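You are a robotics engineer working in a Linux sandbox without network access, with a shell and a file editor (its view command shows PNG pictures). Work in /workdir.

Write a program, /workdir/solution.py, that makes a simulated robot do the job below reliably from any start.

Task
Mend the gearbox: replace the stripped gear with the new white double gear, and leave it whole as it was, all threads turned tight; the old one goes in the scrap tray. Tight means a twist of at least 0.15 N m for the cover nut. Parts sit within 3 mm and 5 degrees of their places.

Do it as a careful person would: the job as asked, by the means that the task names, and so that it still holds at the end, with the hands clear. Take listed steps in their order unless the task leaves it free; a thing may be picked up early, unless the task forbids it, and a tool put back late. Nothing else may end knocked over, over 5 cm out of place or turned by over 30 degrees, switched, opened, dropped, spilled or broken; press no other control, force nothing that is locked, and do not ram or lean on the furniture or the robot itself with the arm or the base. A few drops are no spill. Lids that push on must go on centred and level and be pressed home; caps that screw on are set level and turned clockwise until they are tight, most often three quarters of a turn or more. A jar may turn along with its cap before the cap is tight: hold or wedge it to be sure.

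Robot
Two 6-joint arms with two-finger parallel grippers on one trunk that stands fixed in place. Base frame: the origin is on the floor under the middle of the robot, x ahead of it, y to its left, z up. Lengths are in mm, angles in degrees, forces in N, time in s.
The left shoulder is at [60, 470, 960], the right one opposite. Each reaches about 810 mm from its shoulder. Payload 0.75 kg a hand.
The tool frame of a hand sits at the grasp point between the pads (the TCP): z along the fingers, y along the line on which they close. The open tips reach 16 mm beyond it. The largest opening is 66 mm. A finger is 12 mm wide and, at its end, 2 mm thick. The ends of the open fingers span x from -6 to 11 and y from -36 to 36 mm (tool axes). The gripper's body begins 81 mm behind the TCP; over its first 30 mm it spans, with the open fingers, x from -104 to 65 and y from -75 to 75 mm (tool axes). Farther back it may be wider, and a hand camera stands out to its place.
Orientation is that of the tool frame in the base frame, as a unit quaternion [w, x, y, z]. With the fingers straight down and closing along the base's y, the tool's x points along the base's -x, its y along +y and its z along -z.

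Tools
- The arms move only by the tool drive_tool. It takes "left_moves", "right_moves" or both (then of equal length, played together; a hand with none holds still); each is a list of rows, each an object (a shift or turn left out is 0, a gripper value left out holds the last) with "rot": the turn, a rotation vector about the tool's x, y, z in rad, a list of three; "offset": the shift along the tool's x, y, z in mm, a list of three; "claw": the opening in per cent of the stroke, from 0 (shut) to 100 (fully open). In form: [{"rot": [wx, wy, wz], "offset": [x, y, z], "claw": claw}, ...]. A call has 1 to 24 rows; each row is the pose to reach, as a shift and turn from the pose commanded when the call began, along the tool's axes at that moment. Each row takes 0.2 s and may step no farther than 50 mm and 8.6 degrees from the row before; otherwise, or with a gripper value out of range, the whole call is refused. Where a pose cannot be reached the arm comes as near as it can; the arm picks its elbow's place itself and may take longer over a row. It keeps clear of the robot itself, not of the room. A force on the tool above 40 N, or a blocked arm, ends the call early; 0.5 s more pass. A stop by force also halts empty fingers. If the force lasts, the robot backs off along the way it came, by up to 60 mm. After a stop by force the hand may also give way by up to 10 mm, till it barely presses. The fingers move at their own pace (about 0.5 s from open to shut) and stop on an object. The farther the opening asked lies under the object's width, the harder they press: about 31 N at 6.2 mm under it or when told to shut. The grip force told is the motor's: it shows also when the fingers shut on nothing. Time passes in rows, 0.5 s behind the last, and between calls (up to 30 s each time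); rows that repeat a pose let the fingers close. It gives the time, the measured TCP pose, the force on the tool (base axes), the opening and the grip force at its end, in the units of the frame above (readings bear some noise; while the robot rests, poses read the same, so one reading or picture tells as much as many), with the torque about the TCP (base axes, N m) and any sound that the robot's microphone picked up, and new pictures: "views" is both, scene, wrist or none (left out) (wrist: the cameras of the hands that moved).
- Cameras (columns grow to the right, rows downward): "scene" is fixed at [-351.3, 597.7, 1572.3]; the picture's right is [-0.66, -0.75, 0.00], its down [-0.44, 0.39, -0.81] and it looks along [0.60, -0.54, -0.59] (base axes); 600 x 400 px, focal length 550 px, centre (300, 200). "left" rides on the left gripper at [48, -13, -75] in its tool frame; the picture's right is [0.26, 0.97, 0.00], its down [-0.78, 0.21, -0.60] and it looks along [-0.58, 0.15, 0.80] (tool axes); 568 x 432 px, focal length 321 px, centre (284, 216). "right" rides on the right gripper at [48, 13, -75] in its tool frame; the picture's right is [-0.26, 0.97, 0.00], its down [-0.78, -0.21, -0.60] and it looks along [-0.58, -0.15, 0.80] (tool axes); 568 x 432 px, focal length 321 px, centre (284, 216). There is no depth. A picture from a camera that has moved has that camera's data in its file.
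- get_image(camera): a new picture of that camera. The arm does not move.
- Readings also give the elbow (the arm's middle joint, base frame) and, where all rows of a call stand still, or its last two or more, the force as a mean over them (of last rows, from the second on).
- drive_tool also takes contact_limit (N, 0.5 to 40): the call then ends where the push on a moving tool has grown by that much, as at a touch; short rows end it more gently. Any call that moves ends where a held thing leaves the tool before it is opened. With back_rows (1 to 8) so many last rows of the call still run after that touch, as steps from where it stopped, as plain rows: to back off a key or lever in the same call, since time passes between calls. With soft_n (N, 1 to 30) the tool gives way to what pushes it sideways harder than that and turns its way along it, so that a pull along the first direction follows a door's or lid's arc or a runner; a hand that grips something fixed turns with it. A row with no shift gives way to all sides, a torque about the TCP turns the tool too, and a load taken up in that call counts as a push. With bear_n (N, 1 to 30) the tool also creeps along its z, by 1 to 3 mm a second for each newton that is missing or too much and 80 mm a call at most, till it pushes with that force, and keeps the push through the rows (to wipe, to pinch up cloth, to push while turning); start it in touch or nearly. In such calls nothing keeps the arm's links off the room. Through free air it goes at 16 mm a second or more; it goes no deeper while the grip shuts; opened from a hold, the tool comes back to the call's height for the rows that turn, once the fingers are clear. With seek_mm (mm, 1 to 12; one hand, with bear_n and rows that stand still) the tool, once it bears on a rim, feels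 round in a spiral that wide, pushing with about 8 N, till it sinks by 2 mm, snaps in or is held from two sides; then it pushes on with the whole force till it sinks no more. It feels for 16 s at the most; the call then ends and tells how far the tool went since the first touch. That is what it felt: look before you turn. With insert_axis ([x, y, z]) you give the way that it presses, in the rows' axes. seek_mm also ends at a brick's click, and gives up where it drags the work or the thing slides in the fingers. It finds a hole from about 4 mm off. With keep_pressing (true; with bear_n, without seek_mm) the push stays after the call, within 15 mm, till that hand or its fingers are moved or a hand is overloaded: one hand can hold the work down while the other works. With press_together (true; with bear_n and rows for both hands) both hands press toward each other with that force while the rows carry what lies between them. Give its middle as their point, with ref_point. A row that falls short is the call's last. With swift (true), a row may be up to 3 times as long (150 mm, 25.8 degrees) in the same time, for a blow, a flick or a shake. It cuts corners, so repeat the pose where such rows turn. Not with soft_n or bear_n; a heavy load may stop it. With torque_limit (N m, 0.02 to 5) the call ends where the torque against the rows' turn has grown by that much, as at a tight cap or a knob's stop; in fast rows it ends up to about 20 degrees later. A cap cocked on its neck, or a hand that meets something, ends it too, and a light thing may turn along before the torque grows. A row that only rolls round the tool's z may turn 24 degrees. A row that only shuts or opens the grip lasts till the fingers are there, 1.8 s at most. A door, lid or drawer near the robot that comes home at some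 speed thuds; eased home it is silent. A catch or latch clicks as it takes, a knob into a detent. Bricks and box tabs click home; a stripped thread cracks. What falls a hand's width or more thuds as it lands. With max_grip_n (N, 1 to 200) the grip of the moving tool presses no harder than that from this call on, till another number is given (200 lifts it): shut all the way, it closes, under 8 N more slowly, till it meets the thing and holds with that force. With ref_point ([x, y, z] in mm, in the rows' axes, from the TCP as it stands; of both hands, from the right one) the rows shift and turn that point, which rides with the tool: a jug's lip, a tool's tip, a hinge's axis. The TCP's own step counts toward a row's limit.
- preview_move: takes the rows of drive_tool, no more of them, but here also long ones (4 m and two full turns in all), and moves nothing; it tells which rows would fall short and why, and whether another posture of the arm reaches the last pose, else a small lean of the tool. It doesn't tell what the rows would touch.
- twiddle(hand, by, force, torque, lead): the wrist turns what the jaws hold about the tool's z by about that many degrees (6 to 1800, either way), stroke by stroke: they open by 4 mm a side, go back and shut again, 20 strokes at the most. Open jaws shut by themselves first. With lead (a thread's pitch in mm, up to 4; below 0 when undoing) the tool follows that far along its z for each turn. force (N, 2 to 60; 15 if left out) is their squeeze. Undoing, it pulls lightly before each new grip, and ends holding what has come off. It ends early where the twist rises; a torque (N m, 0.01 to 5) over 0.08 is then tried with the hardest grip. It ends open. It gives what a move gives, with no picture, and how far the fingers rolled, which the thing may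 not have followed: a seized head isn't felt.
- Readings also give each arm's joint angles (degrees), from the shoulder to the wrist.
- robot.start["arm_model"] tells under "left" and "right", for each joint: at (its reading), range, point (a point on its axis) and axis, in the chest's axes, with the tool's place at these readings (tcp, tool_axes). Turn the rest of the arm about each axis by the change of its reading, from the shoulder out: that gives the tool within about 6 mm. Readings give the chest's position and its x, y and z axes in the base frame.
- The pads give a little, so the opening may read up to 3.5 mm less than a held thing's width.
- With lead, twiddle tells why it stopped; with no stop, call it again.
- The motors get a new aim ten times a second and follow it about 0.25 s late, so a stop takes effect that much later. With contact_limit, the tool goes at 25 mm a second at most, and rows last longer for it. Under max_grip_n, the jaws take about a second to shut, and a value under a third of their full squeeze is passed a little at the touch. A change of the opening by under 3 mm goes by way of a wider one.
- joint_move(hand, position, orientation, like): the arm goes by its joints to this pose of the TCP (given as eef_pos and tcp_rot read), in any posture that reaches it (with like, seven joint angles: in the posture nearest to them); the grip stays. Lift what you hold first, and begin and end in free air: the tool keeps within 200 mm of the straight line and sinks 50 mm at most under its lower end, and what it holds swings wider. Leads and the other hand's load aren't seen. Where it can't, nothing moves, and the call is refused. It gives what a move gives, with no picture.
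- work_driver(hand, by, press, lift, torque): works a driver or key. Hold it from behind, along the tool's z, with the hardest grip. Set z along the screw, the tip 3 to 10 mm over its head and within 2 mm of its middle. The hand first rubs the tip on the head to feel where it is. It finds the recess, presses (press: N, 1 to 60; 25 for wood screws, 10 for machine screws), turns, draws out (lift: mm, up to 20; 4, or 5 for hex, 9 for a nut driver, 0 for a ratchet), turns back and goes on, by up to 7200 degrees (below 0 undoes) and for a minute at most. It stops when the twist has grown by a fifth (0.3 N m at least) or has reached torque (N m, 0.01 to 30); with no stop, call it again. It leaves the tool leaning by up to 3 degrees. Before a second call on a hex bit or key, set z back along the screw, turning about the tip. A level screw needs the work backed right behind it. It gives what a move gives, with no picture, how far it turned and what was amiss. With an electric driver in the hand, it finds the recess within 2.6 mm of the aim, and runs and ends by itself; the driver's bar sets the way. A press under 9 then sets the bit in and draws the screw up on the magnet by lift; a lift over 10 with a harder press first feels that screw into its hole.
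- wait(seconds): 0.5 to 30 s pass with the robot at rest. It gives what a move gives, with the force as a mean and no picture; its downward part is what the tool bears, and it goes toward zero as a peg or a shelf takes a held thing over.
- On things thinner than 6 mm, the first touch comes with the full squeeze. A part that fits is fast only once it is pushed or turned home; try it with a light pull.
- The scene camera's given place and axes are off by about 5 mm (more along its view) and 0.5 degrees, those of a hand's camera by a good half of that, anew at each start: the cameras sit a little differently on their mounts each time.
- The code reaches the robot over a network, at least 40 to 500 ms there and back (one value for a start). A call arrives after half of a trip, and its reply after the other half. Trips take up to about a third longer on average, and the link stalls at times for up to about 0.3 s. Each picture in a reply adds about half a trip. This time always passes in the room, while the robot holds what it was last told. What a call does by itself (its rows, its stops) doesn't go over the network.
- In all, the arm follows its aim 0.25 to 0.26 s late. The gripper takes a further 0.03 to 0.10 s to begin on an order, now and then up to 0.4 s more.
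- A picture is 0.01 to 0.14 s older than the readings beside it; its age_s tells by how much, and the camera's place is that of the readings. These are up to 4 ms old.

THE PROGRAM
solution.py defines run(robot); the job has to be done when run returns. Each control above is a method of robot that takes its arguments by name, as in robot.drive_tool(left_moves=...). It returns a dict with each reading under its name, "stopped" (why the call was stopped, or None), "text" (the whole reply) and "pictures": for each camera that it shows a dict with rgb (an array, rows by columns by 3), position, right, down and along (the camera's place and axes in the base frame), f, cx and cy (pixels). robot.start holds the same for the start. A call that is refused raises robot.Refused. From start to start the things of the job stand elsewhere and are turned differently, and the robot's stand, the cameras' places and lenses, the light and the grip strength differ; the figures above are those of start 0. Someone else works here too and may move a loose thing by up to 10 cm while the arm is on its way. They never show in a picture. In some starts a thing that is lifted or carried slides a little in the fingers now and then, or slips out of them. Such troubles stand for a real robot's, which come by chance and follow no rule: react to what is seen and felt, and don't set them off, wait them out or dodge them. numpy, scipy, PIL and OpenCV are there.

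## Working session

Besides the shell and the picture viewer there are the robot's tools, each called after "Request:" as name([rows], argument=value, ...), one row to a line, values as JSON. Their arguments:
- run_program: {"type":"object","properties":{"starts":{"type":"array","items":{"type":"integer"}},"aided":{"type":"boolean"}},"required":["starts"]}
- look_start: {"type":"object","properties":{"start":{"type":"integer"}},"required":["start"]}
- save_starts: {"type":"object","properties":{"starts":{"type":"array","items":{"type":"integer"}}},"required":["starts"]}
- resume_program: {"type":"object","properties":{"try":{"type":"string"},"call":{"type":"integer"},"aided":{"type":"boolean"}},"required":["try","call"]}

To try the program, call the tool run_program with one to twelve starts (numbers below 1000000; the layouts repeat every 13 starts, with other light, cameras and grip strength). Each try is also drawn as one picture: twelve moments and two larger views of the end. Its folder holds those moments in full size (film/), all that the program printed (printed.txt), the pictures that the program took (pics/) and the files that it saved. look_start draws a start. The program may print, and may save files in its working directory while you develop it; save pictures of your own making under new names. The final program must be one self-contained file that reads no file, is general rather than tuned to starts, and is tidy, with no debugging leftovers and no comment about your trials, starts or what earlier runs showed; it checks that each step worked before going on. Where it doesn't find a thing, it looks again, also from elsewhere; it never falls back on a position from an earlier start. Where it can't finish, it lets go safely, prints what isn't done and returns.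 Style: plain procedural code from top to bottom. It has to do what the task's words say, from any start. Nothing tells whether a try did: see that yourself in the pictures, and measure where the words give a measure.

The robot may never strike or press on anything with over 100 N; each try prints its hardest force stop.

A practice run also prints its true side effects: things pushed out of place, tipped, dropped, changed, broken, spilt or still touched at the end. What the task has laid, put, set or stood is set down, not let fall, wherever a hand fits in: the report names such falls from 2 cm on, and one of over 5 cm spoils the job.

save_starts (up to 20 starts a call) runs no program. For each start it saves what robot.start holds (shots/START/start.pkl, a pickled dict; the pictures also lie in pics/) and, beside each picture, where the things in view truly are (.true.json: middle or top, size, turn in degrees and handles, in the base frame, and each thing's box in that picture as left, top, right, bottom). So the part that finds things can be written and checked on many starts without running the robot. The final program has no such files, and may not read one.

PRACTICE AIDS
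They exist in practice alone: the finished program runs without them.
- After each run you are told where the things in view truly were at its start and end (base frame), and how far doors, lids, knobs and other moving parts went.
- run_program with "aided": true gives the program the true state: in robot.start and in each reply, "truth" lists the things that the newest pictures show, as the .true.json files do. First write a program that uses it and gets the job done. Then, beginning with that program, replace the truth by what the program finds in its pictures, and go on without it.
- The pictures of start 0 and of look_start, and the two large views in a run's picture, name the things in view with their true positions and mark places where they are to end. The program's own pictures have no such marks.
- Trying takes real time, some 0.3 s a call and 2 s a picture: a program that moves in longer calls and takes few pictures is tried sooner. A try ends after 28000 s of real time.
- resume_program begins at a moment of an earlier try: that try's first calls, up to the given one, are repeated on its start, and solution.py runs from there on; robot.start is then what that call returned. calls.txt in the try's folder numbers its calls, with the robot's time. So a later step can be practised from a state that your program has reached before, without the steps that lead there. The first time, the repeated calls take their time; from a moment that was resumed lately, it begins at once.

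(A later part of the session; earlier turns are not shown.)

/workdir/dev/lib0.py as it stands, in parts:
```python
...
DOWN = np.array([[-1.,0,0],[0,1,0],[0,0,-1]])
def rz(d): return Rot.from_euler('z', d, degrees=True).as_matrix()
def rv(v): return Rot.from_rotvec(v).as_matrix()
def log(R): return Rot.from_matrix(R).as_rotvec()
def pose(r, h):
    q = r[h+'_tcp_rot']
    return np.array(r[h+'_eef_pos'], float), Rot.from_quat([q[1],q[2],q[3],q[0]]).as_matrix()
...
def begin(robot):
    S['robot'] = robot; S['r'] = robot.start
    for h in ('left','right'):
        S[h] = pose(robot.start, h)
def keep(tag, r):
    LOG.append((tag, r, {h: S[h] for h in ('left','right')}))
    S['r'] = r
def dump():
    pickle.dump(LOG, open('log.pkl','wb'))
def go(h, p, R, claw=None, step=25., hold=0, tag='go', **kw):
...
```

View /workdir/pics/m.png

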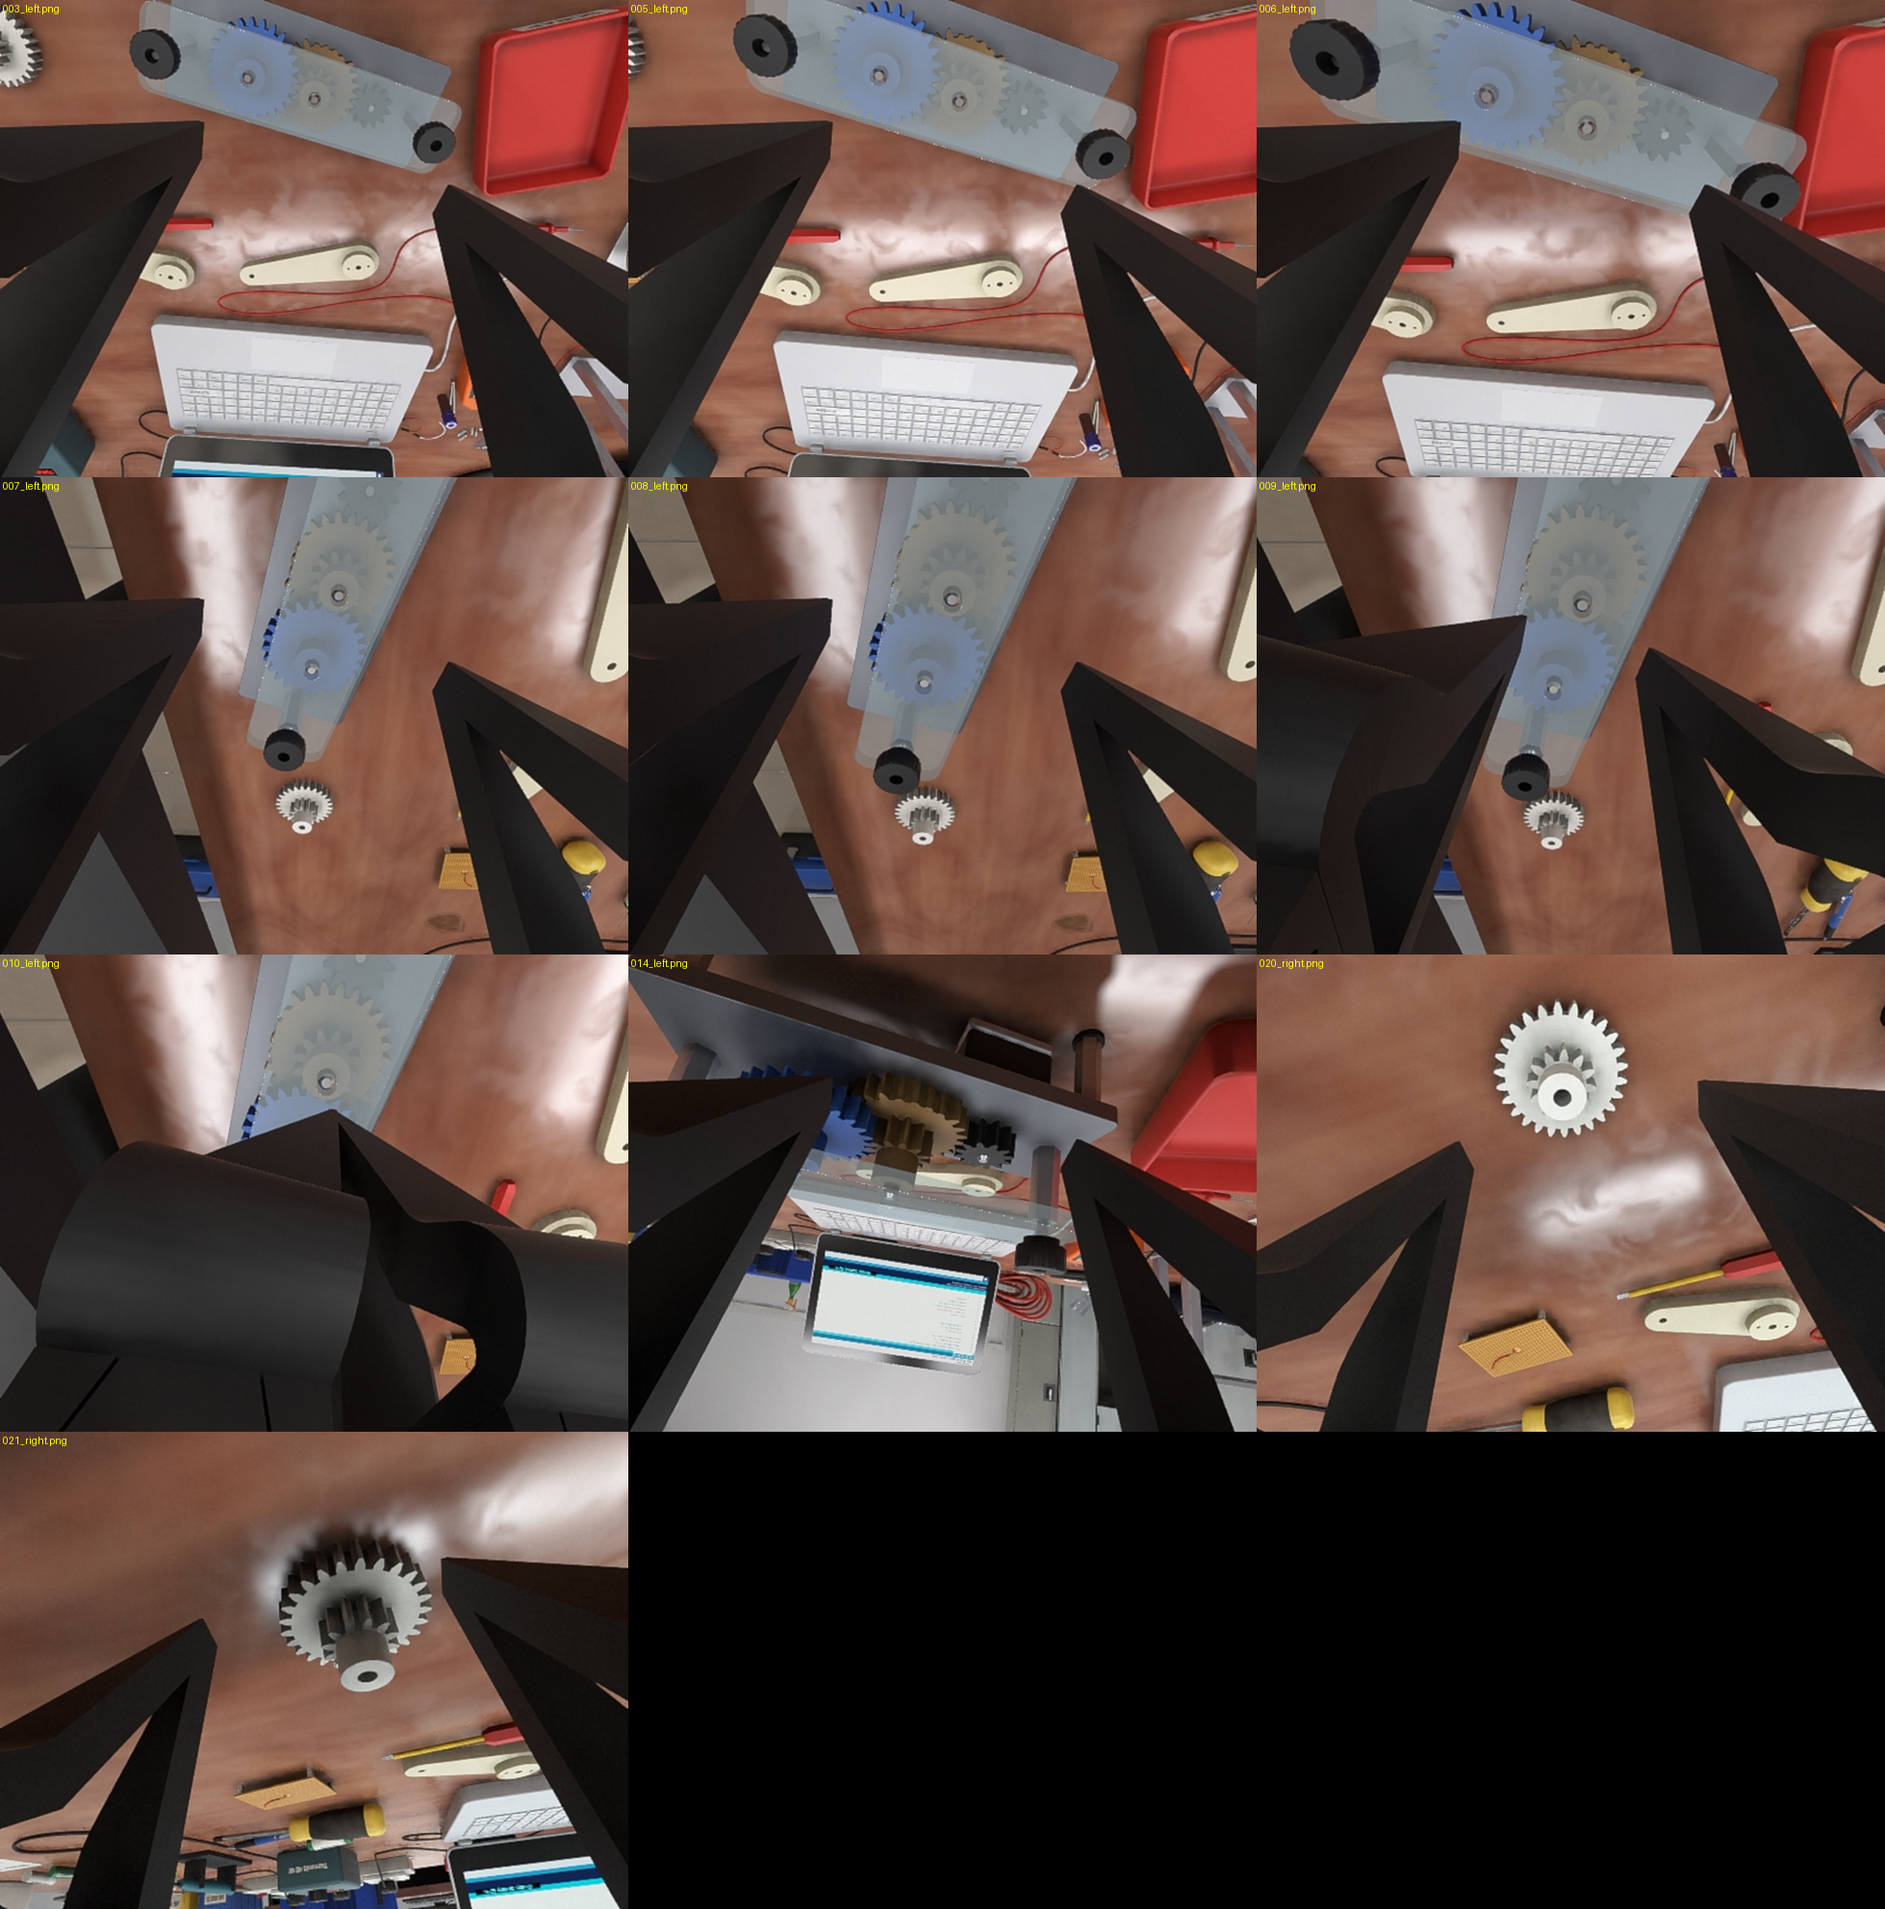

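```bash
cd /workdir; cat > dev/kin.py <<'E'
import numpy as np
from scipy.spatial.transform import Rotation as Rot
IDX=[0,1,3,4,5,6]
def arm(start,h):
    m=start['arm_model'][h]
    C=np.array(start['chest axes']).T; c=np.array(start['chest position'])
    pts=np.array(m['point'])[IDX]@C.T+c; ax=np.array(m['axis'])[IDX]@C.T
    ax/=np.linalg.norm(ax,axis=1)[:,None]
    R=Rot.from_matrix(C@np.array(m['tool_axes']).T).as_matrix()
    return dict(at=np.array(m['at'])[IDX],pts=pts,ax=ax,tcp=C@np.array(m['tcp'])+c,R=R)
def fk(a,q):
    R=np.eye(3); t=np.zeros(3); P=[];A=[]
    for p,x,d in zip(a['pts'],a['ax'],np.radians(q-a['at'])):
        P.append(R@p+t);A.append(R@x)
        r=Rot.from_rotvec(x*d).as_matrix(); t=t+R@(p-r@p); R=R@r
    p=R@a['tcp']+t; P=np.array(P);A=np.array(A)
    return p,R@a['R'],np.vstack([np.cross(A,p-P).T,A.T])
def ik(a,p,R,q):
    q=np.array(q,float)
    for _ in range(30):
        p0,R0,J=fk(a,q)
        e=np.r_[p-p0,200*Rot.from_matrix(R@R0.T).as_rotvec()]; Jw=J*np.r_[1,1,1,200,200,200][:,None]
        q+=np.degrees(np.linalg.solve(Jw.T@Jw+np.eye(6)*1,Jw.T@e))
    return q
E
cat > dev/an1.py <<'E'
import sys,pickle; sys.path.insert(0,'dev')
from kin import *; from lib0 import pose
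np.set_printoptions(precision=2,suppress=True,linewidth=200)
st=pickle.load(open('shots/4/start.pkl','rb')); L=pickle.load(open('runs/004_start4/log.pkl','rb'))
h='left'; a=arm(st,h)
qp=a['at']
for tag,r,S in L[:14]:
    q=np.array(r[h+'_joint angles'])[IDX]; p,R,J=fk(a,q); pm,Rm=pose(r,h)
    qc=ik(a,*S[h],q)
    tau=(J*np.r_[1e-3,1e-3,1e-3,1,1,1][:,None]).T@np.r_[r[h+'_wrist_force'],r[h+'_torque']]
    print('fk err',p-pm,'dq',np.round(qc-qp).astype(int),'lag',qc-q,'tau',tau); qp=qc
E
python3 dev/an1.py
```

```text
fk err [ 0.38  0.16 -0.23] dq [0 0 0 0 0 0] lag [ 0.04  0.04 -0.03 -0.05  0.17  0.  ] tau [ 0.03  0.16  0.58 -0.03  0.1  -0.  ]
fk err [ 0.07  0.36 -0.11] dq [ 31  33 -11   0 -22  13] lag [ 0.31  0.18 -0.21  0.22 -0.74 -0.04] tau [-0.4   0.69  2.3  -0.13  1.38  0.01]
fk err [ 0.27 -0.3   0.24] dq [ 0  3  4  0 -7  0] lag [ 0.21 -0.28  1.3   0.22 -0.79 -0.04] tau [-0.04 -0.89 -0.92  0.   -0.06 -0.01]
fk err [-0.14  0.2   0.03] dq [ 0  4  3  0 -7  0] lag [ 0.21  0.1   0.92  0.32 -0.89 -0.05] tau [-0.09 -0.93 -0.95  0.02 -0.11  0.03]
fk err [ 0.03  0.1  -0.12] dq [  0  -4  -3   0   7 -90] lag [ 0.13 -1.68 -0.5   0.55  0.4  -0.59] tau [-0.18  1.22  1.05 -0.07 -0.03 -0.01]
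fk err [-0.16  0.31 -0.94] dq [ 0  4  3  0 -7  0] lag [ 0.13  0.3   0.22  0.55 -0.2  -0.38] tau [ 0.12 -0.85 -0.86 -0.01 -0.06 -0.01]
fk err [ 0.04  0.12 -0.  ] dq [0 0 0 0 0 0] lag [ 0.13  0.1   0.12  0.55 -0.   -0.38] tau [-0.23 -0.01  0.7  -0.05  0.32  0.04]
fk err [ 0.14  0.35 -0.23] dq [0 0 0 0 0 0] lag [ 0.13  0.1   0.02  0.55  0.1  -0.38] tau [-0.09 -0.86 -0.76 -0.02  0.01 -0.01]
fk err [ 0.21 -0.4  -0.16] dq [ 0 -4 -3  0  7 90] lag [ 0.01 -1.88 -0.1   0.32  0.11  0.26] tau [-0.01  1.68  1.09 -0.08 -0.16 -0.02]
fk err [ 0.46 -0.15 -0.14] dq [ 24 -19  34 -51 -25  63] lag [ 0.76 -1.46  0.71 -0.34 -0.35  0.56] tau [ 0.51  0.07 -1.66 -0.26 -0.85  0.  ]
fk err [-0.08 -0.17 -0.07] dq [  0  21   4 -38  -9  45] lag [ 0.35  2.87  0.6  -5.44 -0.9   6.4 ] tau [ 0.11 -1.01 -1.27 -0.24  0.24  0.01]
fk err [ 0.04 -0.49 -0.21] dq [  0 -21  -4  38   9 -45] lag [-0.04  0.34  0.41 -1.54 -1.75  2.66] tau [-0.3   1.29  1.36  0.21  0.05 -0.03]
fk err [ 0.1  -0.07 -0.19] dq [-17   6 -22  51  27 -56] lag [-0.14  1.37  0.48  0.73 -1.42 -0.1 ] tau [-0.01  0.26  1.67 -0.09  0.83 -0.04]
fk err [-0.12 -0.01 -0.12] dq [-19 -20   6   0  15  -1] lag [-0.2  -0.73  2.24  0.42 -1.78 -0.05] tau [ 0.06 -0.2  -1.8   0.06 -1.2   0.02]
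```

```bash
cd /workdir; cat > dev/ex3.py <<'E'
def qrows(h, a, qs, **kw):
    p0,R0=S[h]; rows=[]
    for q in qs:
        p,R,_=fk(a,q); rows.append(dict(offset=list(map(float,R0.T@(p-p0))),rot=list(map(float,log(R0.T@R)))))
    r=S['robot'].drive_tool(**{h+'_moves':rows},**kw); S[h]=(p,R); keep('q',r)
    qm=np.array(r[h+'_joint angles'])[IDX]
    return qm,r
def run(robot):
    begin(robot)
    h='left'; a=arm(robot.start,h)
    go('right', [250, -250, 1000], DOWN)
    for P in ([313,184,880],[420,40,880]):
        r=go(h,P,DOWN)
        q0=ik(a,*S[h],np.array(r[h+'_joint angles'])[IDX])
        print('q0',q0)
        for d in list(np.arange(0,3.1,.3))+list(np.arange(2.7,-3.1,-.3))+list(np.arange(-2.7,0.1,.3)):
            qm,r=qrows(h,a,[q0+d])
            print(round(d,1),qm-q0,q0+d-qm)
        for k in range(3):
            qm,r=qrows(h,a,[q0]); print('hold',qm-q0)
        r=robot.wait(seconds=5); print('wait',np.array(r[h+'_joint angles'])[IDX]-q0)
        for sg in (1,-1):
            qm,r=qrows(h,a,[q0+sg*4]); qm,r=qrows(h,a,[q0]); print('from',sg,qm-q0)
            qm,r=qrows(h,a,[q0+sg*4]);
            qm,r=qrows(h,a,[q0+sg*d for d in (-2,-2,1.6,1.6,-1.3,-1.3,1,1,-.8,-.8,.6,.6,-.4,-.4,.2,.2,0)]); print('dither',sg,qm-q0,pose(r,h)[0]-P)
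    dump()
E
cat dev/lib0.py dev/kin.py dev/ex3.py > solution.py
```

```text
(no output)
```

Request:
run_program(starts=[4])

```text
start 4: the program crashed; ended at 45 s after 48 calls; force stops 0; side effects: none; picture: runs/005_start4/film.png
truly, at the start (base frame, mm): gearbox frame middle [313.0, 184.0, 769.0], turned -108.0 degrees; pinion middle [327.0, 226.0, 772.0], turned -108.0 degrees; white double gear middle [291.0, -39.0, 737.0], turned 156.0 degrees; blue gear middle [303.0, 153.0, 789.0], turned -108.0 degrees; gearbox cover middle [313.0, 184.0, 806.0], turned -108.0 degrees; cover nut middle [336.0, 256.0, 817.0], turned -108.0 degrees; cover nut middle [290.0, 111.0, 817.0], turned -108.0 degrees; stripped gear middle [316.0, 189.0, 783.0], turned -108.0 degrees; scrap tray top [342.0, 367.0, 724.0], turned -80.0 degrees; insulated screwdriver middle [444.0, 17.0, 726.0], turned 180.0 degrees; short link middle [489.0, 9.0, 728.0], turned -110.0 degrees; circuit board middle [470.0, -140.0, 726.0], turned -85.0 degrees; long link middle [497.0, 180.0, 728.0], turned -82.0 degrees; scrap tray middle [342.0, 367.0, 734.0], turned -80.0 degrees; cross screwdriver middle [580.0, -180.0, 735.0], turned -86.0 degrees; printed wheel middle [472.0, 498.0, 760.0], turned to 0.0 degrees (shut 0.0, open 360.0)
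truly, at the end (base frame, mm): gearbox frame middle [313.0, 184.0, 769.0], turned -108.0 degrees; pinion middle [327.0, 226.0, 772.0], turned -108.0 degrees; white double gear middle [291.0, -39.0, 737.0], turned 156.0 degrees; blue gear middle [303.0, 153.0, 789.0], turned -108.0 degrees; gearbox cover middle [313.0, 184.0, 806.0], turned -108.0 degrees; cover nut middle [336.0, 256.0, 817.0], turned -108.0 degrees; cover nut middle [290.0, 111.0, 817.0], turned -108.0 degrees; stripped gear middle [316.0, 189.0, 783.0], turned -108.0 degrees; scrap tray top [342.0, 367.0, 724.0], turned -80.0 degrees; long link middle [497.0, 180.0, 728.0], turned -82.0 degrees; scrap tray middle [342.0, 367.0, 734.0], turned -80.0 degrees; insulated screwdriver middle [444.0, 17.0, 726.0], turned 180.0 degrees; red meter lead middle [540.0, 235.0, 726.0]; test probe middle [454.0, 390.0, 726.0], turned -90.0 degrees; short link middle [489.0, 9.0, 728.0], turned -110.0 degrees; circuit board middle [470.0, -140.0, 726.0], turned -85.0 degrees
truly, parts that move: printed wheel turns from 0 (shut) to 360 (open) degrees: 0 at the start, 0 to 0 on the way, 0 at the end
69 -0.16  0.64 -0.62 -0.45]
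-0.6 [-0.61  0.99 -0.34 -0.94  0.02 -0.35] [ 0.01 -1.59 -0.26  0.34 -0.62 -0.25]
-0.9 [-0.71  0.69 -0.54 -1.44 -0.58 -0.35] [-0.19 -1.59 -0.36  0.54 -0.32 -0.55]
-1.2 [-1.01  0.59 -1.04 -1.64 -0.58 -0.85] [-0.19 -1.79 -0.16  0.44 -0.62 -0.35]
-1.5 [-1.31  0.09 -1.14 -2.04 -1.08 -1.15] [-0.19 -1.59 -0.36  0.54 -0.42 -0.35]
-1.8 [-1.61 -0.01 -1.64 -2.34 -1.18 -1.35] [-0.19 -1.79 -0.16  0.54 -0.62 -0.45]
-2.1 [-2.01 -0.21 -2.14 -2.64 -1.38 -1.55] [-0.09 -1.89  0.04  0.54 -0.72 -0.55]
-2.4 [-2.31 -0.61 -2.14 -2.84 -1.98 -2.15] [-0.09 -1.79 -0.26  0.44 -0.42 -0.25]
-2.7 [-2.61 -1.11 -2.34 -3.04 -2.28 -2.15] [-0.09 -1.59 -0.36  0.34 -0.42 -0.55]
-3.0 [-2.91 -1.41 -2.64 -3.24 -2.78 -2.85] [-0.09 -1.59 -0.36  0.24 -0.22 -0.15]
-2.7 [-2.71 -1.41 -2.74 -3.34 -2.68 -2.65] [ 0.01 -1.29  0.04  0.64 -0.02 -0.05]
-2.4 [-2.61 -1.41 -2.74 -2.84 -2.28 -2.35] [ 0.21 -0.99  0.34  0.44 -0.12 -0.05]
-2.1 [-2.21 -1.41 -2.74 -2.54 -1.98 -1.95] [ 0.11 -0.69  0.64  0.44 -0.12 -0.15]
-1.8 [-1.81 -1.41 -2.34 -2.44 -1.78 -1.55] [ 0.01 -0.39  0.54  0.64 -0.02 -0.25]
-1.5 [-1.71 -1.41 -2.14 -1.94 -1.38 -1.55] [ 0.21 -0.09  0.64  0.44 -0.12  0.05]
-1.2 [-1.21 -1.41 -1.64 -1.94 -1.28 -1.05] [ 0.01  0.21  0.44  0.74  0.08 -0.15]
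-0.9 [-1.11 -1.11 -1.54 -1.34 -0.88 -0.75] [ 0.21  0.21  0.64  0.44 -0.02 -0.15]
-0.6 [-0.71 -0.81 -1.24 -1.34 -0.58 -0.35] [ 0.11  0.21  0.64  0.74 -0.02 -0.25]
-0.3 [-0.61 -0.61 -0.74 -0.84 -0.38 -0.35] [0.31 0.31 0.44 0.54 0.08 0.05]
-0.0 [-0.01 -0.11 -0.64 -0.74  0.02  0.15] [ 0.01  0.11  0.64  0.74 -0.02 -0.15]
hold [-0.01 -0.01 -0.54 -0.74  0.02  0.15]
hold [-0.01 -0.01 -0.54 -0.74  0.02  0.15]
hold [-0.01 -0.01 -0.54 -0.74  0.02  0.15]
wait [-0.01 -0.01 -0.44 -0.74  0.12  0.15]
Traceback (most recent call last):
  File "solution.py", line 86, in run
    qm,r=qrows(h,a,[q0+sg*4]); qm,r=qrows(h,a,[q0]); print('from',sg,qm-q0)
         ~~~~~^^^^^^^^^^^^^^^
  File "solution.py", line 68, in qrows
    r=S['robot'].drive_tool(**{h+'_moves':rows},**kw); S[h]=(p,R); keep('q',r)
Refused: row 1 steps farther than a row can; nothing moved
```

```bash
cd /workdir; head -28 runs/005_start4/printed.txt | cut -c1-200; sed -i 's/for q in qs:/for q in qs:/; s/qrows(h,a,\[q0+sg\*4\])/qrows(h,a,[q0+sg*2,q0+sg*4])/g; s/qm,r=qrows(h,a,\[q0\]); print(.from/qm,r=qrows(h,a,[q0+sg*2,q0]); print('"'"'from/; s/for d in (-2,-2,1.6/for d in (2,0,-2,-2,0,1.6/; s/1.6,1.6,-1.3/1.6,1.6,0,-1.3/; s/for P in (\[313,184,880\],\[420,40,880\])/for P in ([420,40,880],)/' dev/ex3.py; tail -8 dev/ex3.py; cat dev/lib0.py dev/kin.py dev/ex3.py > solution.py
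```

```text
go right t 3.0 cmd [ 250 -250 1000] err [ 2.7  2.6 -0.9] [0.46 0.11 0.11] F [3.5, 4.9, 1.4] w 66.0 0.0 None
go left t 5.9 cmd [313 184 880] err [0.2 3.4 1.1] [ 0.46  0.23 -0.11] F [-3.0, 5.0, -0.1] w 66.0 0.1 None
q0 [ 48.51  13.31 108.54   0.04  58.18  48.45]
0.0 [-0.21 -0.01 -0.04 -0.24  0.42 -0.25] [ 0.21  0.01  0.04  0.24 -0.42  0.25]
0.3 [ 0.09  0.19 -0.04 -0.14  0.42  0.45] [ 0.21  0.11  0.34  0.44 -0.12 -0.15]
0.6 [ 0.59  0.39  0.06 -0.14  0.52  0.85] [ 0.01  0.21  0.54  0.74  0.08 -0.25]
0.9 [0.69 0.59 0.36 0.46 0.82 1.05] [ 0.21  0.31  0.54  0.44  0.08 -0.15]
1.2 [1.09 1.19 0.56 0.56 1.22 1.35] [ 0.11  0.01  0.64  0.64 -0.02 -0.15]
1.5 [1.29 1.39 1.06 1.06 1.42 1.65] [ 0.21  0.11  0.44  0.44  0.08 -0.15]
1.8 [1.69 1.49 1.56 1.06 1.42 1.95] [ 0.11  0.31  0.24  0.74  0.38 -0.15]
2.1 [1.99 1.79 1.76 1.16 1.62 2.45] [ 0.11  0.31  0.34  0.94  0.48 -0.35]
2.4 [2.19 2.09 2.06 1.76 2.02 2.45] [ 0.21  0.31  0.34  0.64  0.38 -0.05]
2.7 [2.49 2.49 2.26 1.96 2.32 3.05] [ 0.21  0.21  0.44  0.74  0.38 -0.35]
3.0 [2.89 2.69 2.76 2.16 2.62 3.35] [ 0.11  0.31  0.24  0.84  0.38 -0.35]
2.7 [2.69 2.79 2.86 2.36 2.82 3.05] [ 0.01 -0.09 -0.16  0.34 -0.12 -0.35]
2.4 [2.39 2.79 2.76 2.06 2.62 2.55] [ 0.01 -0.39 -0.36  0.34 -0.22 -0.15]
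2.1 [2.19 2.79 2.46 1.56 2.32 2.45] [-0.09 -0.69 -0.36  0.54 -0.22 -0.35]
1.8 [1.69 2.79 2.06 1.46 2.32 1.95] [ 0.11 -0.99 -0.26  0.34 -0.52 -0.15]
1.5 [1.39 2.79 1.66 1.16 2.02 1.75] [ 0.11 -1.29 -0.16  0.34 -0.52 -0.25]
1.2 [1.39 2.69 1.46 0.66 1.52 1.65] [-0.19 -1.49 -0.26  0.54 -0.32 -0.45]
0.9 [0.89 2.59 1.16 0.66 1.42 1.15] [ 0.01 -1.69 -0.26  0.24 -0.52 -0.25]
0.6 [0.69 2.19 0.96 0.06 0.92 0.95] [-0.09 -1.59 -0.36  0.54 -0.32 -0.35]
0.3 [0.19 1.89 0.66 0.06 0.82 0.35] [ 0.11 -1.59 -0.36  0.24 -0.52 -0.05]
0.0 [ 0.09  1.59  0.46 -0.44  0.32  0.45] [-0.09 -1.59 -0.46  0.44 -0.32 -0.45]
-0.3 [-0.11  1.39 -0.14 -0.94  0.32  0.15] [-0.19 -1.69 -0.16  0.64 -0.62 -0.45]
-0.6 [-0.61  0.99 -0.34 -0.94  0.02 -0.35] [ 0.01 -1.59 -0.26  0.34 -0.62 -0.25]
-0.9 [-0.71  0.69 -0.54 -1.44 -0.58 -0.35] [-0.19 -1.59 -0.36  0.54 -0.32 -0.55]
-1.2 [-1.01  0.59 -1.04 -1.64 -0.58 -0.85] [-0.19 -1.79 -0.16  0.44 -0.62 -0.35]
        for k in range(3):
            qm,r=qrows(h,a,[q0]); print('hold',qm-q0)
        r=robot.wait(seconds=5); print('wait',np.array(r[h+'_joint angles'])[IDX]-q0)
        for sg in (1,-1):
            qm,r=qrows(h,a,[q0+sg*2,q0+sg*4]); qm,r=qrows(h,a,[q0+sg*2,q0]); print('from',sg,qm-q0)
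            qm,r=qrows(h,a,[q0+sg*2,q0+sg*4]);
            qm,r=qrows(h,a,[q0+sg*d for d in (2,0,-2,-2,0,1.6,1.6,0,-1.3,-1.3,1,1,-.8,-.8,.6,.6,-.4,-.4,.2,.2,0)]); print('dither',sg,qm-q0,pose(r,h)[0]-P)
    dump()
```

Request:
run_program(starts=[4], aided=true)

```text
start 4: the program crashed; ended at 49 s after 51 calls; force stops 0; side effects: none; picture: runs/006_start4/film.png
truly, at the start (base frame, mm): gearbox frame middle [313.0, 184.0, 769.0], turned -108.0 degrees; pinion middle [327.0, 226.0, 772.0], turned -108.0 degrees; white double gear middle [291.0, -39.0, 737.0], turned 156.0 degrees; blue gear middle [303.0, 153.0, 789.0], turned -108.0 degrees; gearbox cover middle [313.0, 184.0, 806.0], turned -108.0 degrees; cover nut middle [336.0, 256.0, 817.0], turned -108.0 degrees; cover nut middle [290.0, 111.0, 817.0], turned -108.0 degrees; stripped gear middle [316.0, 189.0, 783.0], turned -108.0 degrees; scrap tray top [342.0, 367.0, 724.0], turned -80.0 degrees; insulated screwdriver middle [444.0, 17.0, 726.0], turned 180.0 degrees; short link middle [489.0, 9.0, 728.0], turned -110.0 degrees; circuit board middle [470.0, -140.0, 726.0], turned -85.0 degrees; long link middle [497.0, 180.0, 728.0], turned -82.0 degrees; scrap tray middle [342.0, 367.0, 734.0], turned -80.0 degrees; cross screwdriver middle [580.0, -180.0, 735.0], turned -86.0 degrees; printed wheel middle [472.0, 498.0, 760.0], turned to 0.0 degrees (shut 0.0, open 360.0)
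truly, at the end (base frame, mm): gearbox frame middle [313.0, 184.0, 769.0], turned -108.0 degrees; pinion middle [327.0, 226.0, 772.0], turned -108.0 degrees; white double gear middle [291.0, -39.0, 737.0], turned 156.0 degrees; blue gear middle [303.0, 153.0, 789.0], turned -108.0 degrees; gearbox cover middle [313.0, 184.0, 806.0], turned -108.0 degrees; cover nut middle [336.0, 256.0, 817.0], turned -108.0 degrees; cover nut middle [290.0, 111.0, 817.0], turned -108.0 degrees; stripped gear middle [316.0, 189.0, 783.0], turned -108.0 degrees; scrap tray top [342.0, 367.0, 724.0], turned -80.0 degrees; insulated screwdriver middle [444.0, 17.0, 726.0], turned 180.0 degrees; short link middle [489.0, 9.0, 728.0], turned -110.0 degrees; long link middle [497.0, 180.0, 728.0], turned -82.0 degrees; circuit board middle [470.0, -140.0, 726.0], turned -85.0 degrees; red meter lead middle [540.0, 235.0, 726.0]; cross screwdriver middle [580.0, -180.0, 735.0], turned -86.0 degrees; scrap tray middle [342.0, 367.0, 734.0], turned -80.0 degrees
truly, parts that move: printed wheel turns from 0 (shut) to 360 (open) degrees: 0 at the start, 0 to 0 on the way, 0 at the end; enter key slides from 0 (shut) to 2 (open) mm: -0 at the start, -0 to -0 on the way, -0 at the end; space bar slides from 0 (shut) to 2 (open) mm: -0 at the start, -0 to -0 on the way, -0 at the end
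  1.62 -1.55 -1.33 -0.6  -1.12] [-0.03 -2.82  0.35  0.13 -0.6  -0.08]
-1.5 [-1.47  1.32 -1.85 -1.73 -0.8  -1.32] [-0.03 -2.82  0.35  0.23 -0.7  -0.18]
-1.8 [-1.67  1.32 -2.45 -2.23 -0.8  -1.52] [-0.13 -3.12  0.65  0.43 -1.   -0.28]
-2.1 [-2.07  0.92 -2.65 -2.53 -1.2  -1.92] [-0.03 -3.02  0.55  0.43 -0.9  -0.18]
-2.4 [-2.37  0.82 -3.25 -2.63 -1.3  -2.12] [-0.03 -3.22  0.85  0.23 -1.1  -0.28]
-2.7 [-2.67  0.02 -3.35 -2.93 -2.2  -2.82] [-0.03 -2.72  0.65  0.23 -0.5   0.12]
-3.0 [-2.87 -0.18 -3.35 -3.23 -2.4  -3.02] [-0.13 -2.82  0.35  0.23 -0.6   0.02]
-2.7 [-2.87 -0.18 -3.45 -3.13 -2.3  -3.02] [ 0.17 -2.52  0.75  0.43 -0.4   0.32]
-2.4 [-2.47 -0.18 -3.15 -3.03 -2.1  -2.72] [ 0.07 -2.22  0.75  0.63 -0.3   0.32]
-2.1 [-2.07 -0.18 -3.15 -2.83 -1.7  -1.92] [-0.03 -1.92  1.05  0.73 -0.4  -0.18]
-1.8 [-1.77 -0.18 -3.15 -2.63 -1.2  -1.72] [-0.03 -1.62  1.35  0.83 -0.6  -0.08]
-1.5 [-1.67 -0.18 -2.75 -1.83 -1.   -1.72] [ 0.17 -1.32  1.25  0.33 -0.5   0.22]
-1.2 [-1.17 -0.18 -2.05 -1.83 -0.9  -1.12] [-0.03 -1.02  0.85  0.63 -0.3  -0.08]
-0.9 [-0.97 -0.18 -1.55 -1.43 -0.8  -1.02] [ 0.07 -0.72  0.65  0.53 -0.1   0.12]
-0.6 [-0.77 -0.18 -1.45 -1.03 -0.2  -0.92] [ 0.17 -0.42  0.85  0.43 -0.4   0.32]
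-0.3 [-0.57 -0.08 -1.05 -0.73 -0.2  -0.72] [ 0.27 -0.22  0.75  0.43 -0.1   0.42]
-0.0 [-0.07  0.32 -0.85 -0.63  0.1  -0.22] [ 0.07 -0.32  0.85  0.63 -0.1   0.22]
hold [-0.07  0.32 -0.85 -0.63  0.1  -0.22]
hold [-0.07  0.32 -0.85 -0.63  0.1  -0.22]
hold [-0.07  0.32 -0.85 -0.63  0.1  -0.22]
wait [-0.07  0.42 -0.75 -0.63  0.2  -0.22]
from 1 [ 0.03  2.62 -0.15 -0.43  0.8   0.38]
Traceback (most recent call last):
  File "solution.py", line 88, in run
    qm,r=qrows(h,a,[q0+sg*d for d in (2,0,-2,-2,0,1.6,1.6,0,-1.3,-1.3,1,1,-.8,-.8,.6,.6,-.4,-.4,.2,.2,0)]); print('dither',sg,qm-q0,pose(r,h)[0]-P)
         ~~~~~^^^^^^^^^^^^^^^^^^^^^^^^^^^^^^^^^^^^^^^^^^^^^^^^^^^^^^^^^^^^^^^^^^^^^^^^^^^^^^^^^^^^^^^^^^^^
  File "solution.py", line 68, in qrows
    r=S['robot'].drive_tool(**{h+'_moves':rows},**kw); S[h]=(p,R); keep('q',r)
Refused: row 11 steps farther than a row can; nothing moved
```

```bash
cd /workdir; cat > dev/crop.py <<'E'
import sys
from PIL import Image, ImageDraw
# crop.py out cols scale file:x0,y0,x1,y1 ...
out, cols, sc = sys.argv[1], int(sys.argv[2]), float(sys.argv[3]); ims=[]
for a in sys.argv[4:]:
    f,b=a.split(':'); b=list(map(int,b.split(',')))
    im=Image.open(f).convert('RGB').crop(b); im=im.point(lambda v:255*(v/255)**.7).resize((int(im.width*sc),int(im.height*sc)),Image.BICUBIC)
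    d=ImageDraw.Draw(im)
    for x in range((b[0]+19)//20*20,b[2],20): d.line([((x-b[0])*sc,0),((x-b[0])*sc,6)],fill=(255,255,0)); d.text(((x-b[0])*sc+2,6),str(x),fill=(255,255,0))
    for y in range((b[1]+19)//20*20,b[3],20): d.line([(0,(y-b[1])*sc),(6,(y-b[1])*sc)],fill=(255,255,0)); d.text((8,(y-b[1])*sc-5),str(y),fill=(255,255,0))
    ims.append(im)
w=max(i.width for i in ims);h=max(i.height for i in ims)
M=Image.new('RGB',(w*cols,h*((len(ims)+cols-1)//cols)))
for k,i in enumerate(ims): M.paste(i,(k%cols*w,k//cols*h))
M.save(out)
E
P=runs/004_start4/pics; python3 dev/crop.py pics/m.png 1 3 $P/005_left.png:80,0,480,190 $P/014_left.png:60,0,460,300
```

```text
(no output)
```

View /workdir/pics/m.png

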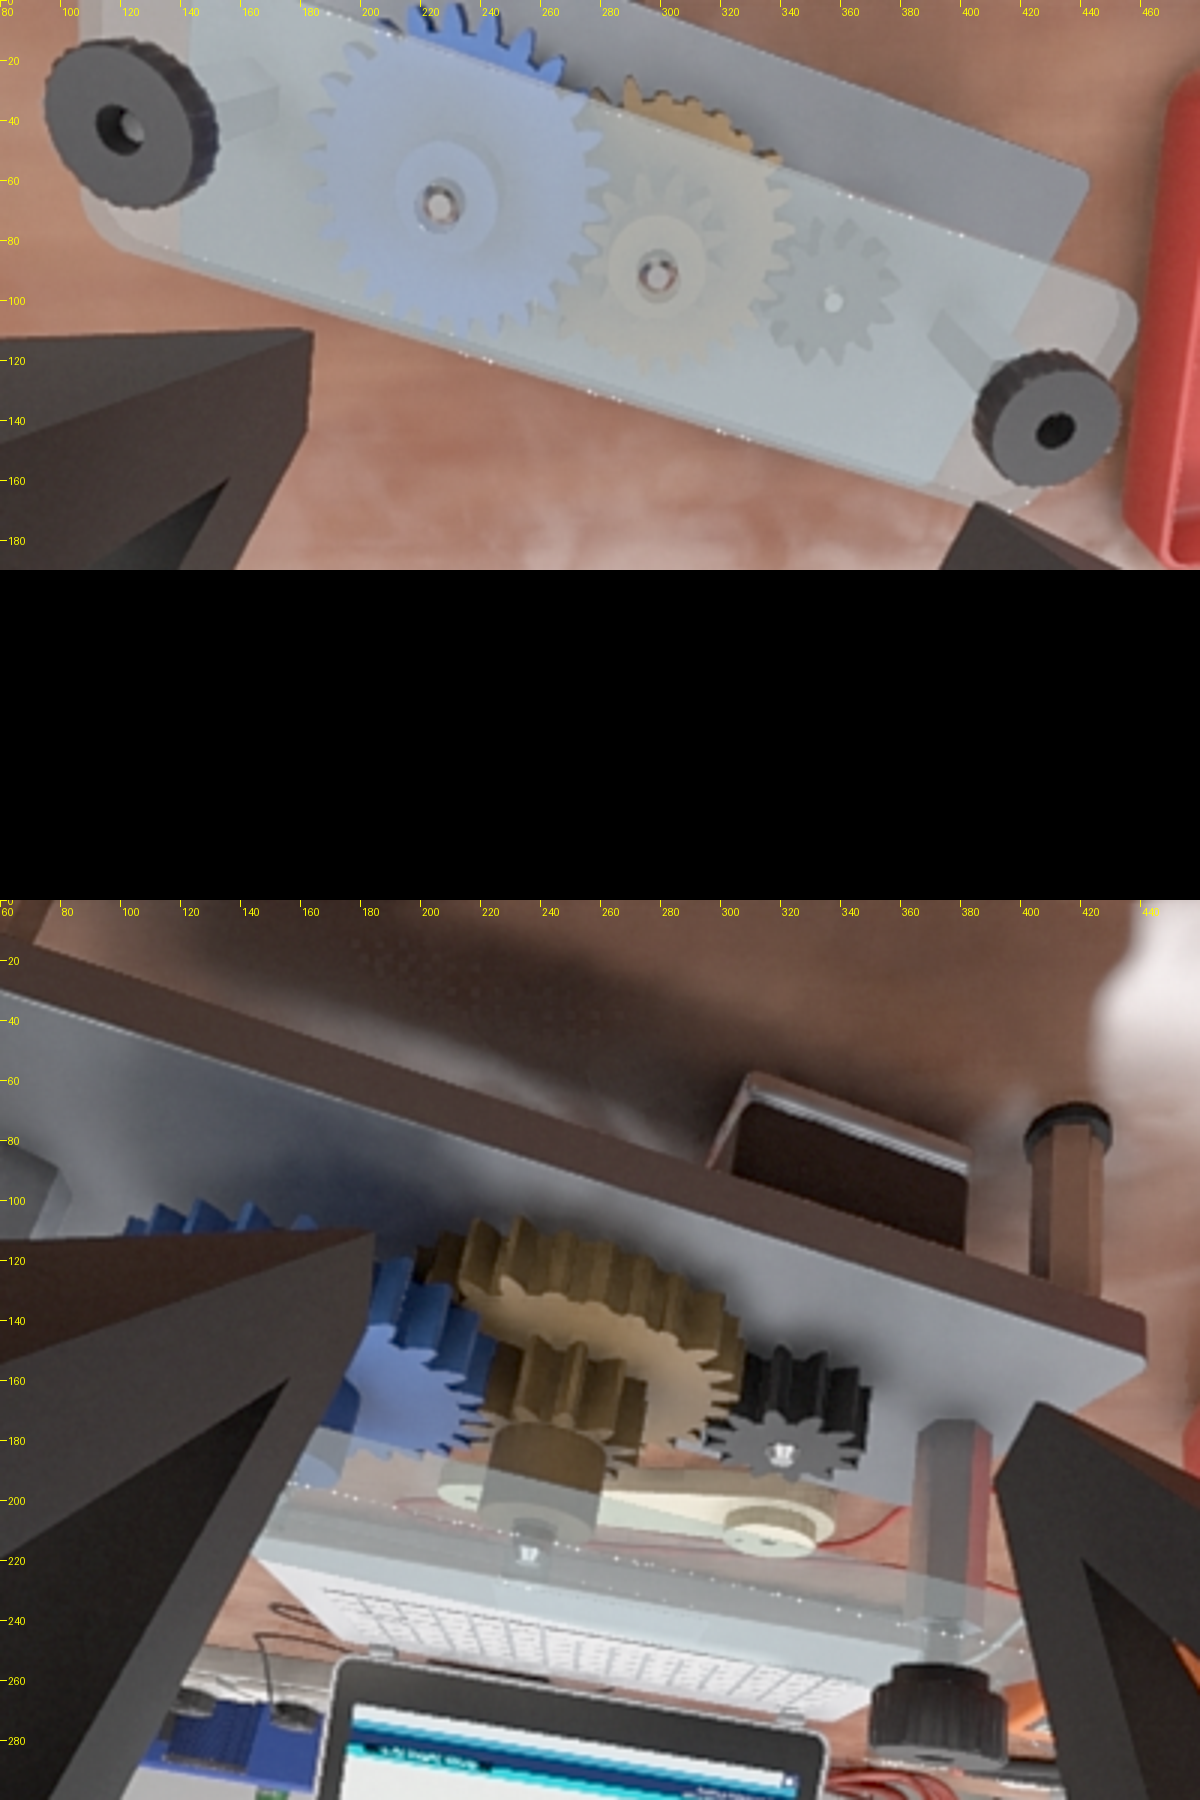

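```bash
cd /workdir; cat > dev/an2.py <<'E'
import sys,pickle,json; sys.path.insert(0,'dev')
from lib0 import *
from scipy.optimize import least_squares
c=json.load(open('runs/004_start4/pics/005_left.json'))
Rc=np.array([c['right'],c['down'],c['along']]).T; pc=np.array(c['position'])
G=rz(-107.8); g=np.array([313,183.6,0])
uv=np.array([[119.7,43],[431.7,143],[357.7,100.5],[299,91.3],[226.3,68],[445,58]])
X=np.array([[76,0,824],[-76,0,824],[-44,0,779],[-6,0,807],[32,0,807],[-88,-36,765.]])@G.T+g
def res(x):
    Y=(X-pc-x[:3])@(rv(x[3:])@Rc)
    return (Y[:,:2]/Y[:,2:]*c['f']+[c['cx'],c['cy']]-uv).ravel()
print(res(np.zeros(6)).reshape(-1,2))
s=least_squares(res,np.zeros(6)); print(s.x[:3],np.degrees(s.x[3:]),s.fun)
L=pickle.load(open('runs/004_start4/log.pkl','rb')); p,R=pose(L[2][1],'left')
print(p,R.T@(pc-p),R.T@Rc); print('tcp err',pc+s.x[:3]+rv(s.x[3:])@(p-pc)-p)
E
python3 dev/an2.py
```

```text
[[ -4.53   9.46]
 [ -2.19  -5.98]
 [ -2.91  -6.3 ]
 [ -3.3   -0.32]
 [ -4.06   2.85]
 [ -2.19 -11.57]]
[ 8.88 -1.32  1.82] [-0.68  3.03  2.21] [ 0.05 -0.41 -0.04 -0.25 -0.37 -0.09  0.    0.65  0.08  0.32  0.25 -0.19]
[317.4 182.2 903.9] [ 48.81 -12.13 -74.41] [[ 0.26 -0.78 -0.58]
 [ 0.97  0.21  0.15]
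 [-0.   -0.6   0.8 ]]
tcp err [ 4.99 -0.34 -0.72]
```

```bash
cd /workdir; cat > dev/an3.py <<'E'
import sys,pickle,json; sys.path.insert(0,'dev')
from lib0 import *
for s in range(13):
  st=pickle.load(open(f'shots/{s}/start.pkl','rb'))
  o=[]
  for h in ('left','right'):
    c=st['pictures'][h]; p,R=pose(st,h); Rc=np.array([c['right'],c['down'],c['along']]).T
    o+=[R.T@(c['position']-p),np.degrees(log(R.T@Rc))]
  print(s,*o)
st=pickle.load(open(f'shots/4/start.pkl','rb')); h='left'
c=st['pictures'][h]; p,R=pose(st,h); Rc=R.T@np.array([c['right'],c['down'],c['along']]).T; t=R.T@(c['position']-p)
for uv in [(184.3,110),(182,143),(405.5,167),(391,192)]:
    d=Rc@np.r_[(np.array(uv)-[284,216])/321.1,1]; print(t+d*(16-t[2])/d[2])
E
python3 dev/an3.py;P=runs/004_start4/pics; python3 dev/crop.py pics/m.png 3 3.2 $P/008_left.png:100,80,220,220 $P/008_left.png:360,140,480,280 $P/009_left.png:180,100,300,240 $P/009_left.png:310,130,430,270 $P/010_left.png:240,120,360,260 $P/020_right.png:110,150,230,290
```

```text
0 [ 47.72 -12.5  -74.23] [-31.21 -24.01  72.37] [ 48.27  12.8  -74.97] [-25.6  -33.35 100.84]
1 [ 49.07 -12.   -74.11] [-31.31 -24.05  72.36] [ 48.7   12.65 -74.84] [-25.76 -33.49 100.73]
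2 [ 47.97 -12.25 -74.19] [-31.14 -23.89  72.37] [ 49.07  12.45 -74.79] [-25.66 -33.43 100.78]
3 [ 48.57 -12.2  -74.21] [-31.17 -23.89  72.39] [ 48.52  12.89 -75.12] [-25.5  -33.32 100.78]
4 [ 48.89 -12.   -74.01] [-31.24 -24.    72.43] [ 48.27  12.54 -75.  ] [-25.58 -33.3  100.8 ]
5 [ 48.95 -13.15 -74.29] [-31.18 -23.98  72.5 ] [ 48.12  12.3  -74.81] [-25.62 -33.52 100.81]
6 [ 47.57 -13.35 -74.46] [-31.2  -23.9   72.51] [ 48.02  13.19 -75.22] [-25.68 -33.43 100.88]
7 [ 48.3  -12.01 -74.27] [-31.13 -24.05  72.47] [ 48.58  12.54 -75.  ] [-25.6  -33.39 100.83]
8 [ 48.62 -12.95 -74.54] [-31.08 -23.91  72.42] [ 48.05  12.15 -74.89] [-25.66 -33.3  100.83]
9 [ 48.37 -13.65 -74.5 ] [-31.18 -23.9   72.52] [ 47.65  12.75 -75.05] [-25.71 -33.39 100.83]
10 [ 48.45 -12.9  -74.42] [-31.11 -23.79  72.51] [ 48.25  12.4  -75.11] [-25.5  -33.27 100.79]
11 [ 47.37 -12.8  -74.28] [-31.08 -24.06  72.42] [ 48.27  12.8  -74.92] [-25.65 -33.41 100.88]
12 [ 48.17 -12.   -74.31] [-31.28 -24.08  72.4 ] [ 48.67  13.   -74.67] [-25.8  -33.44 100.82]
[ 12.75 -31.3   16.  ]
[  2.56 -31.21  16.  ]
[12.35 37.2  16.  ]
[ 2.7  36.95 16.  ]
```

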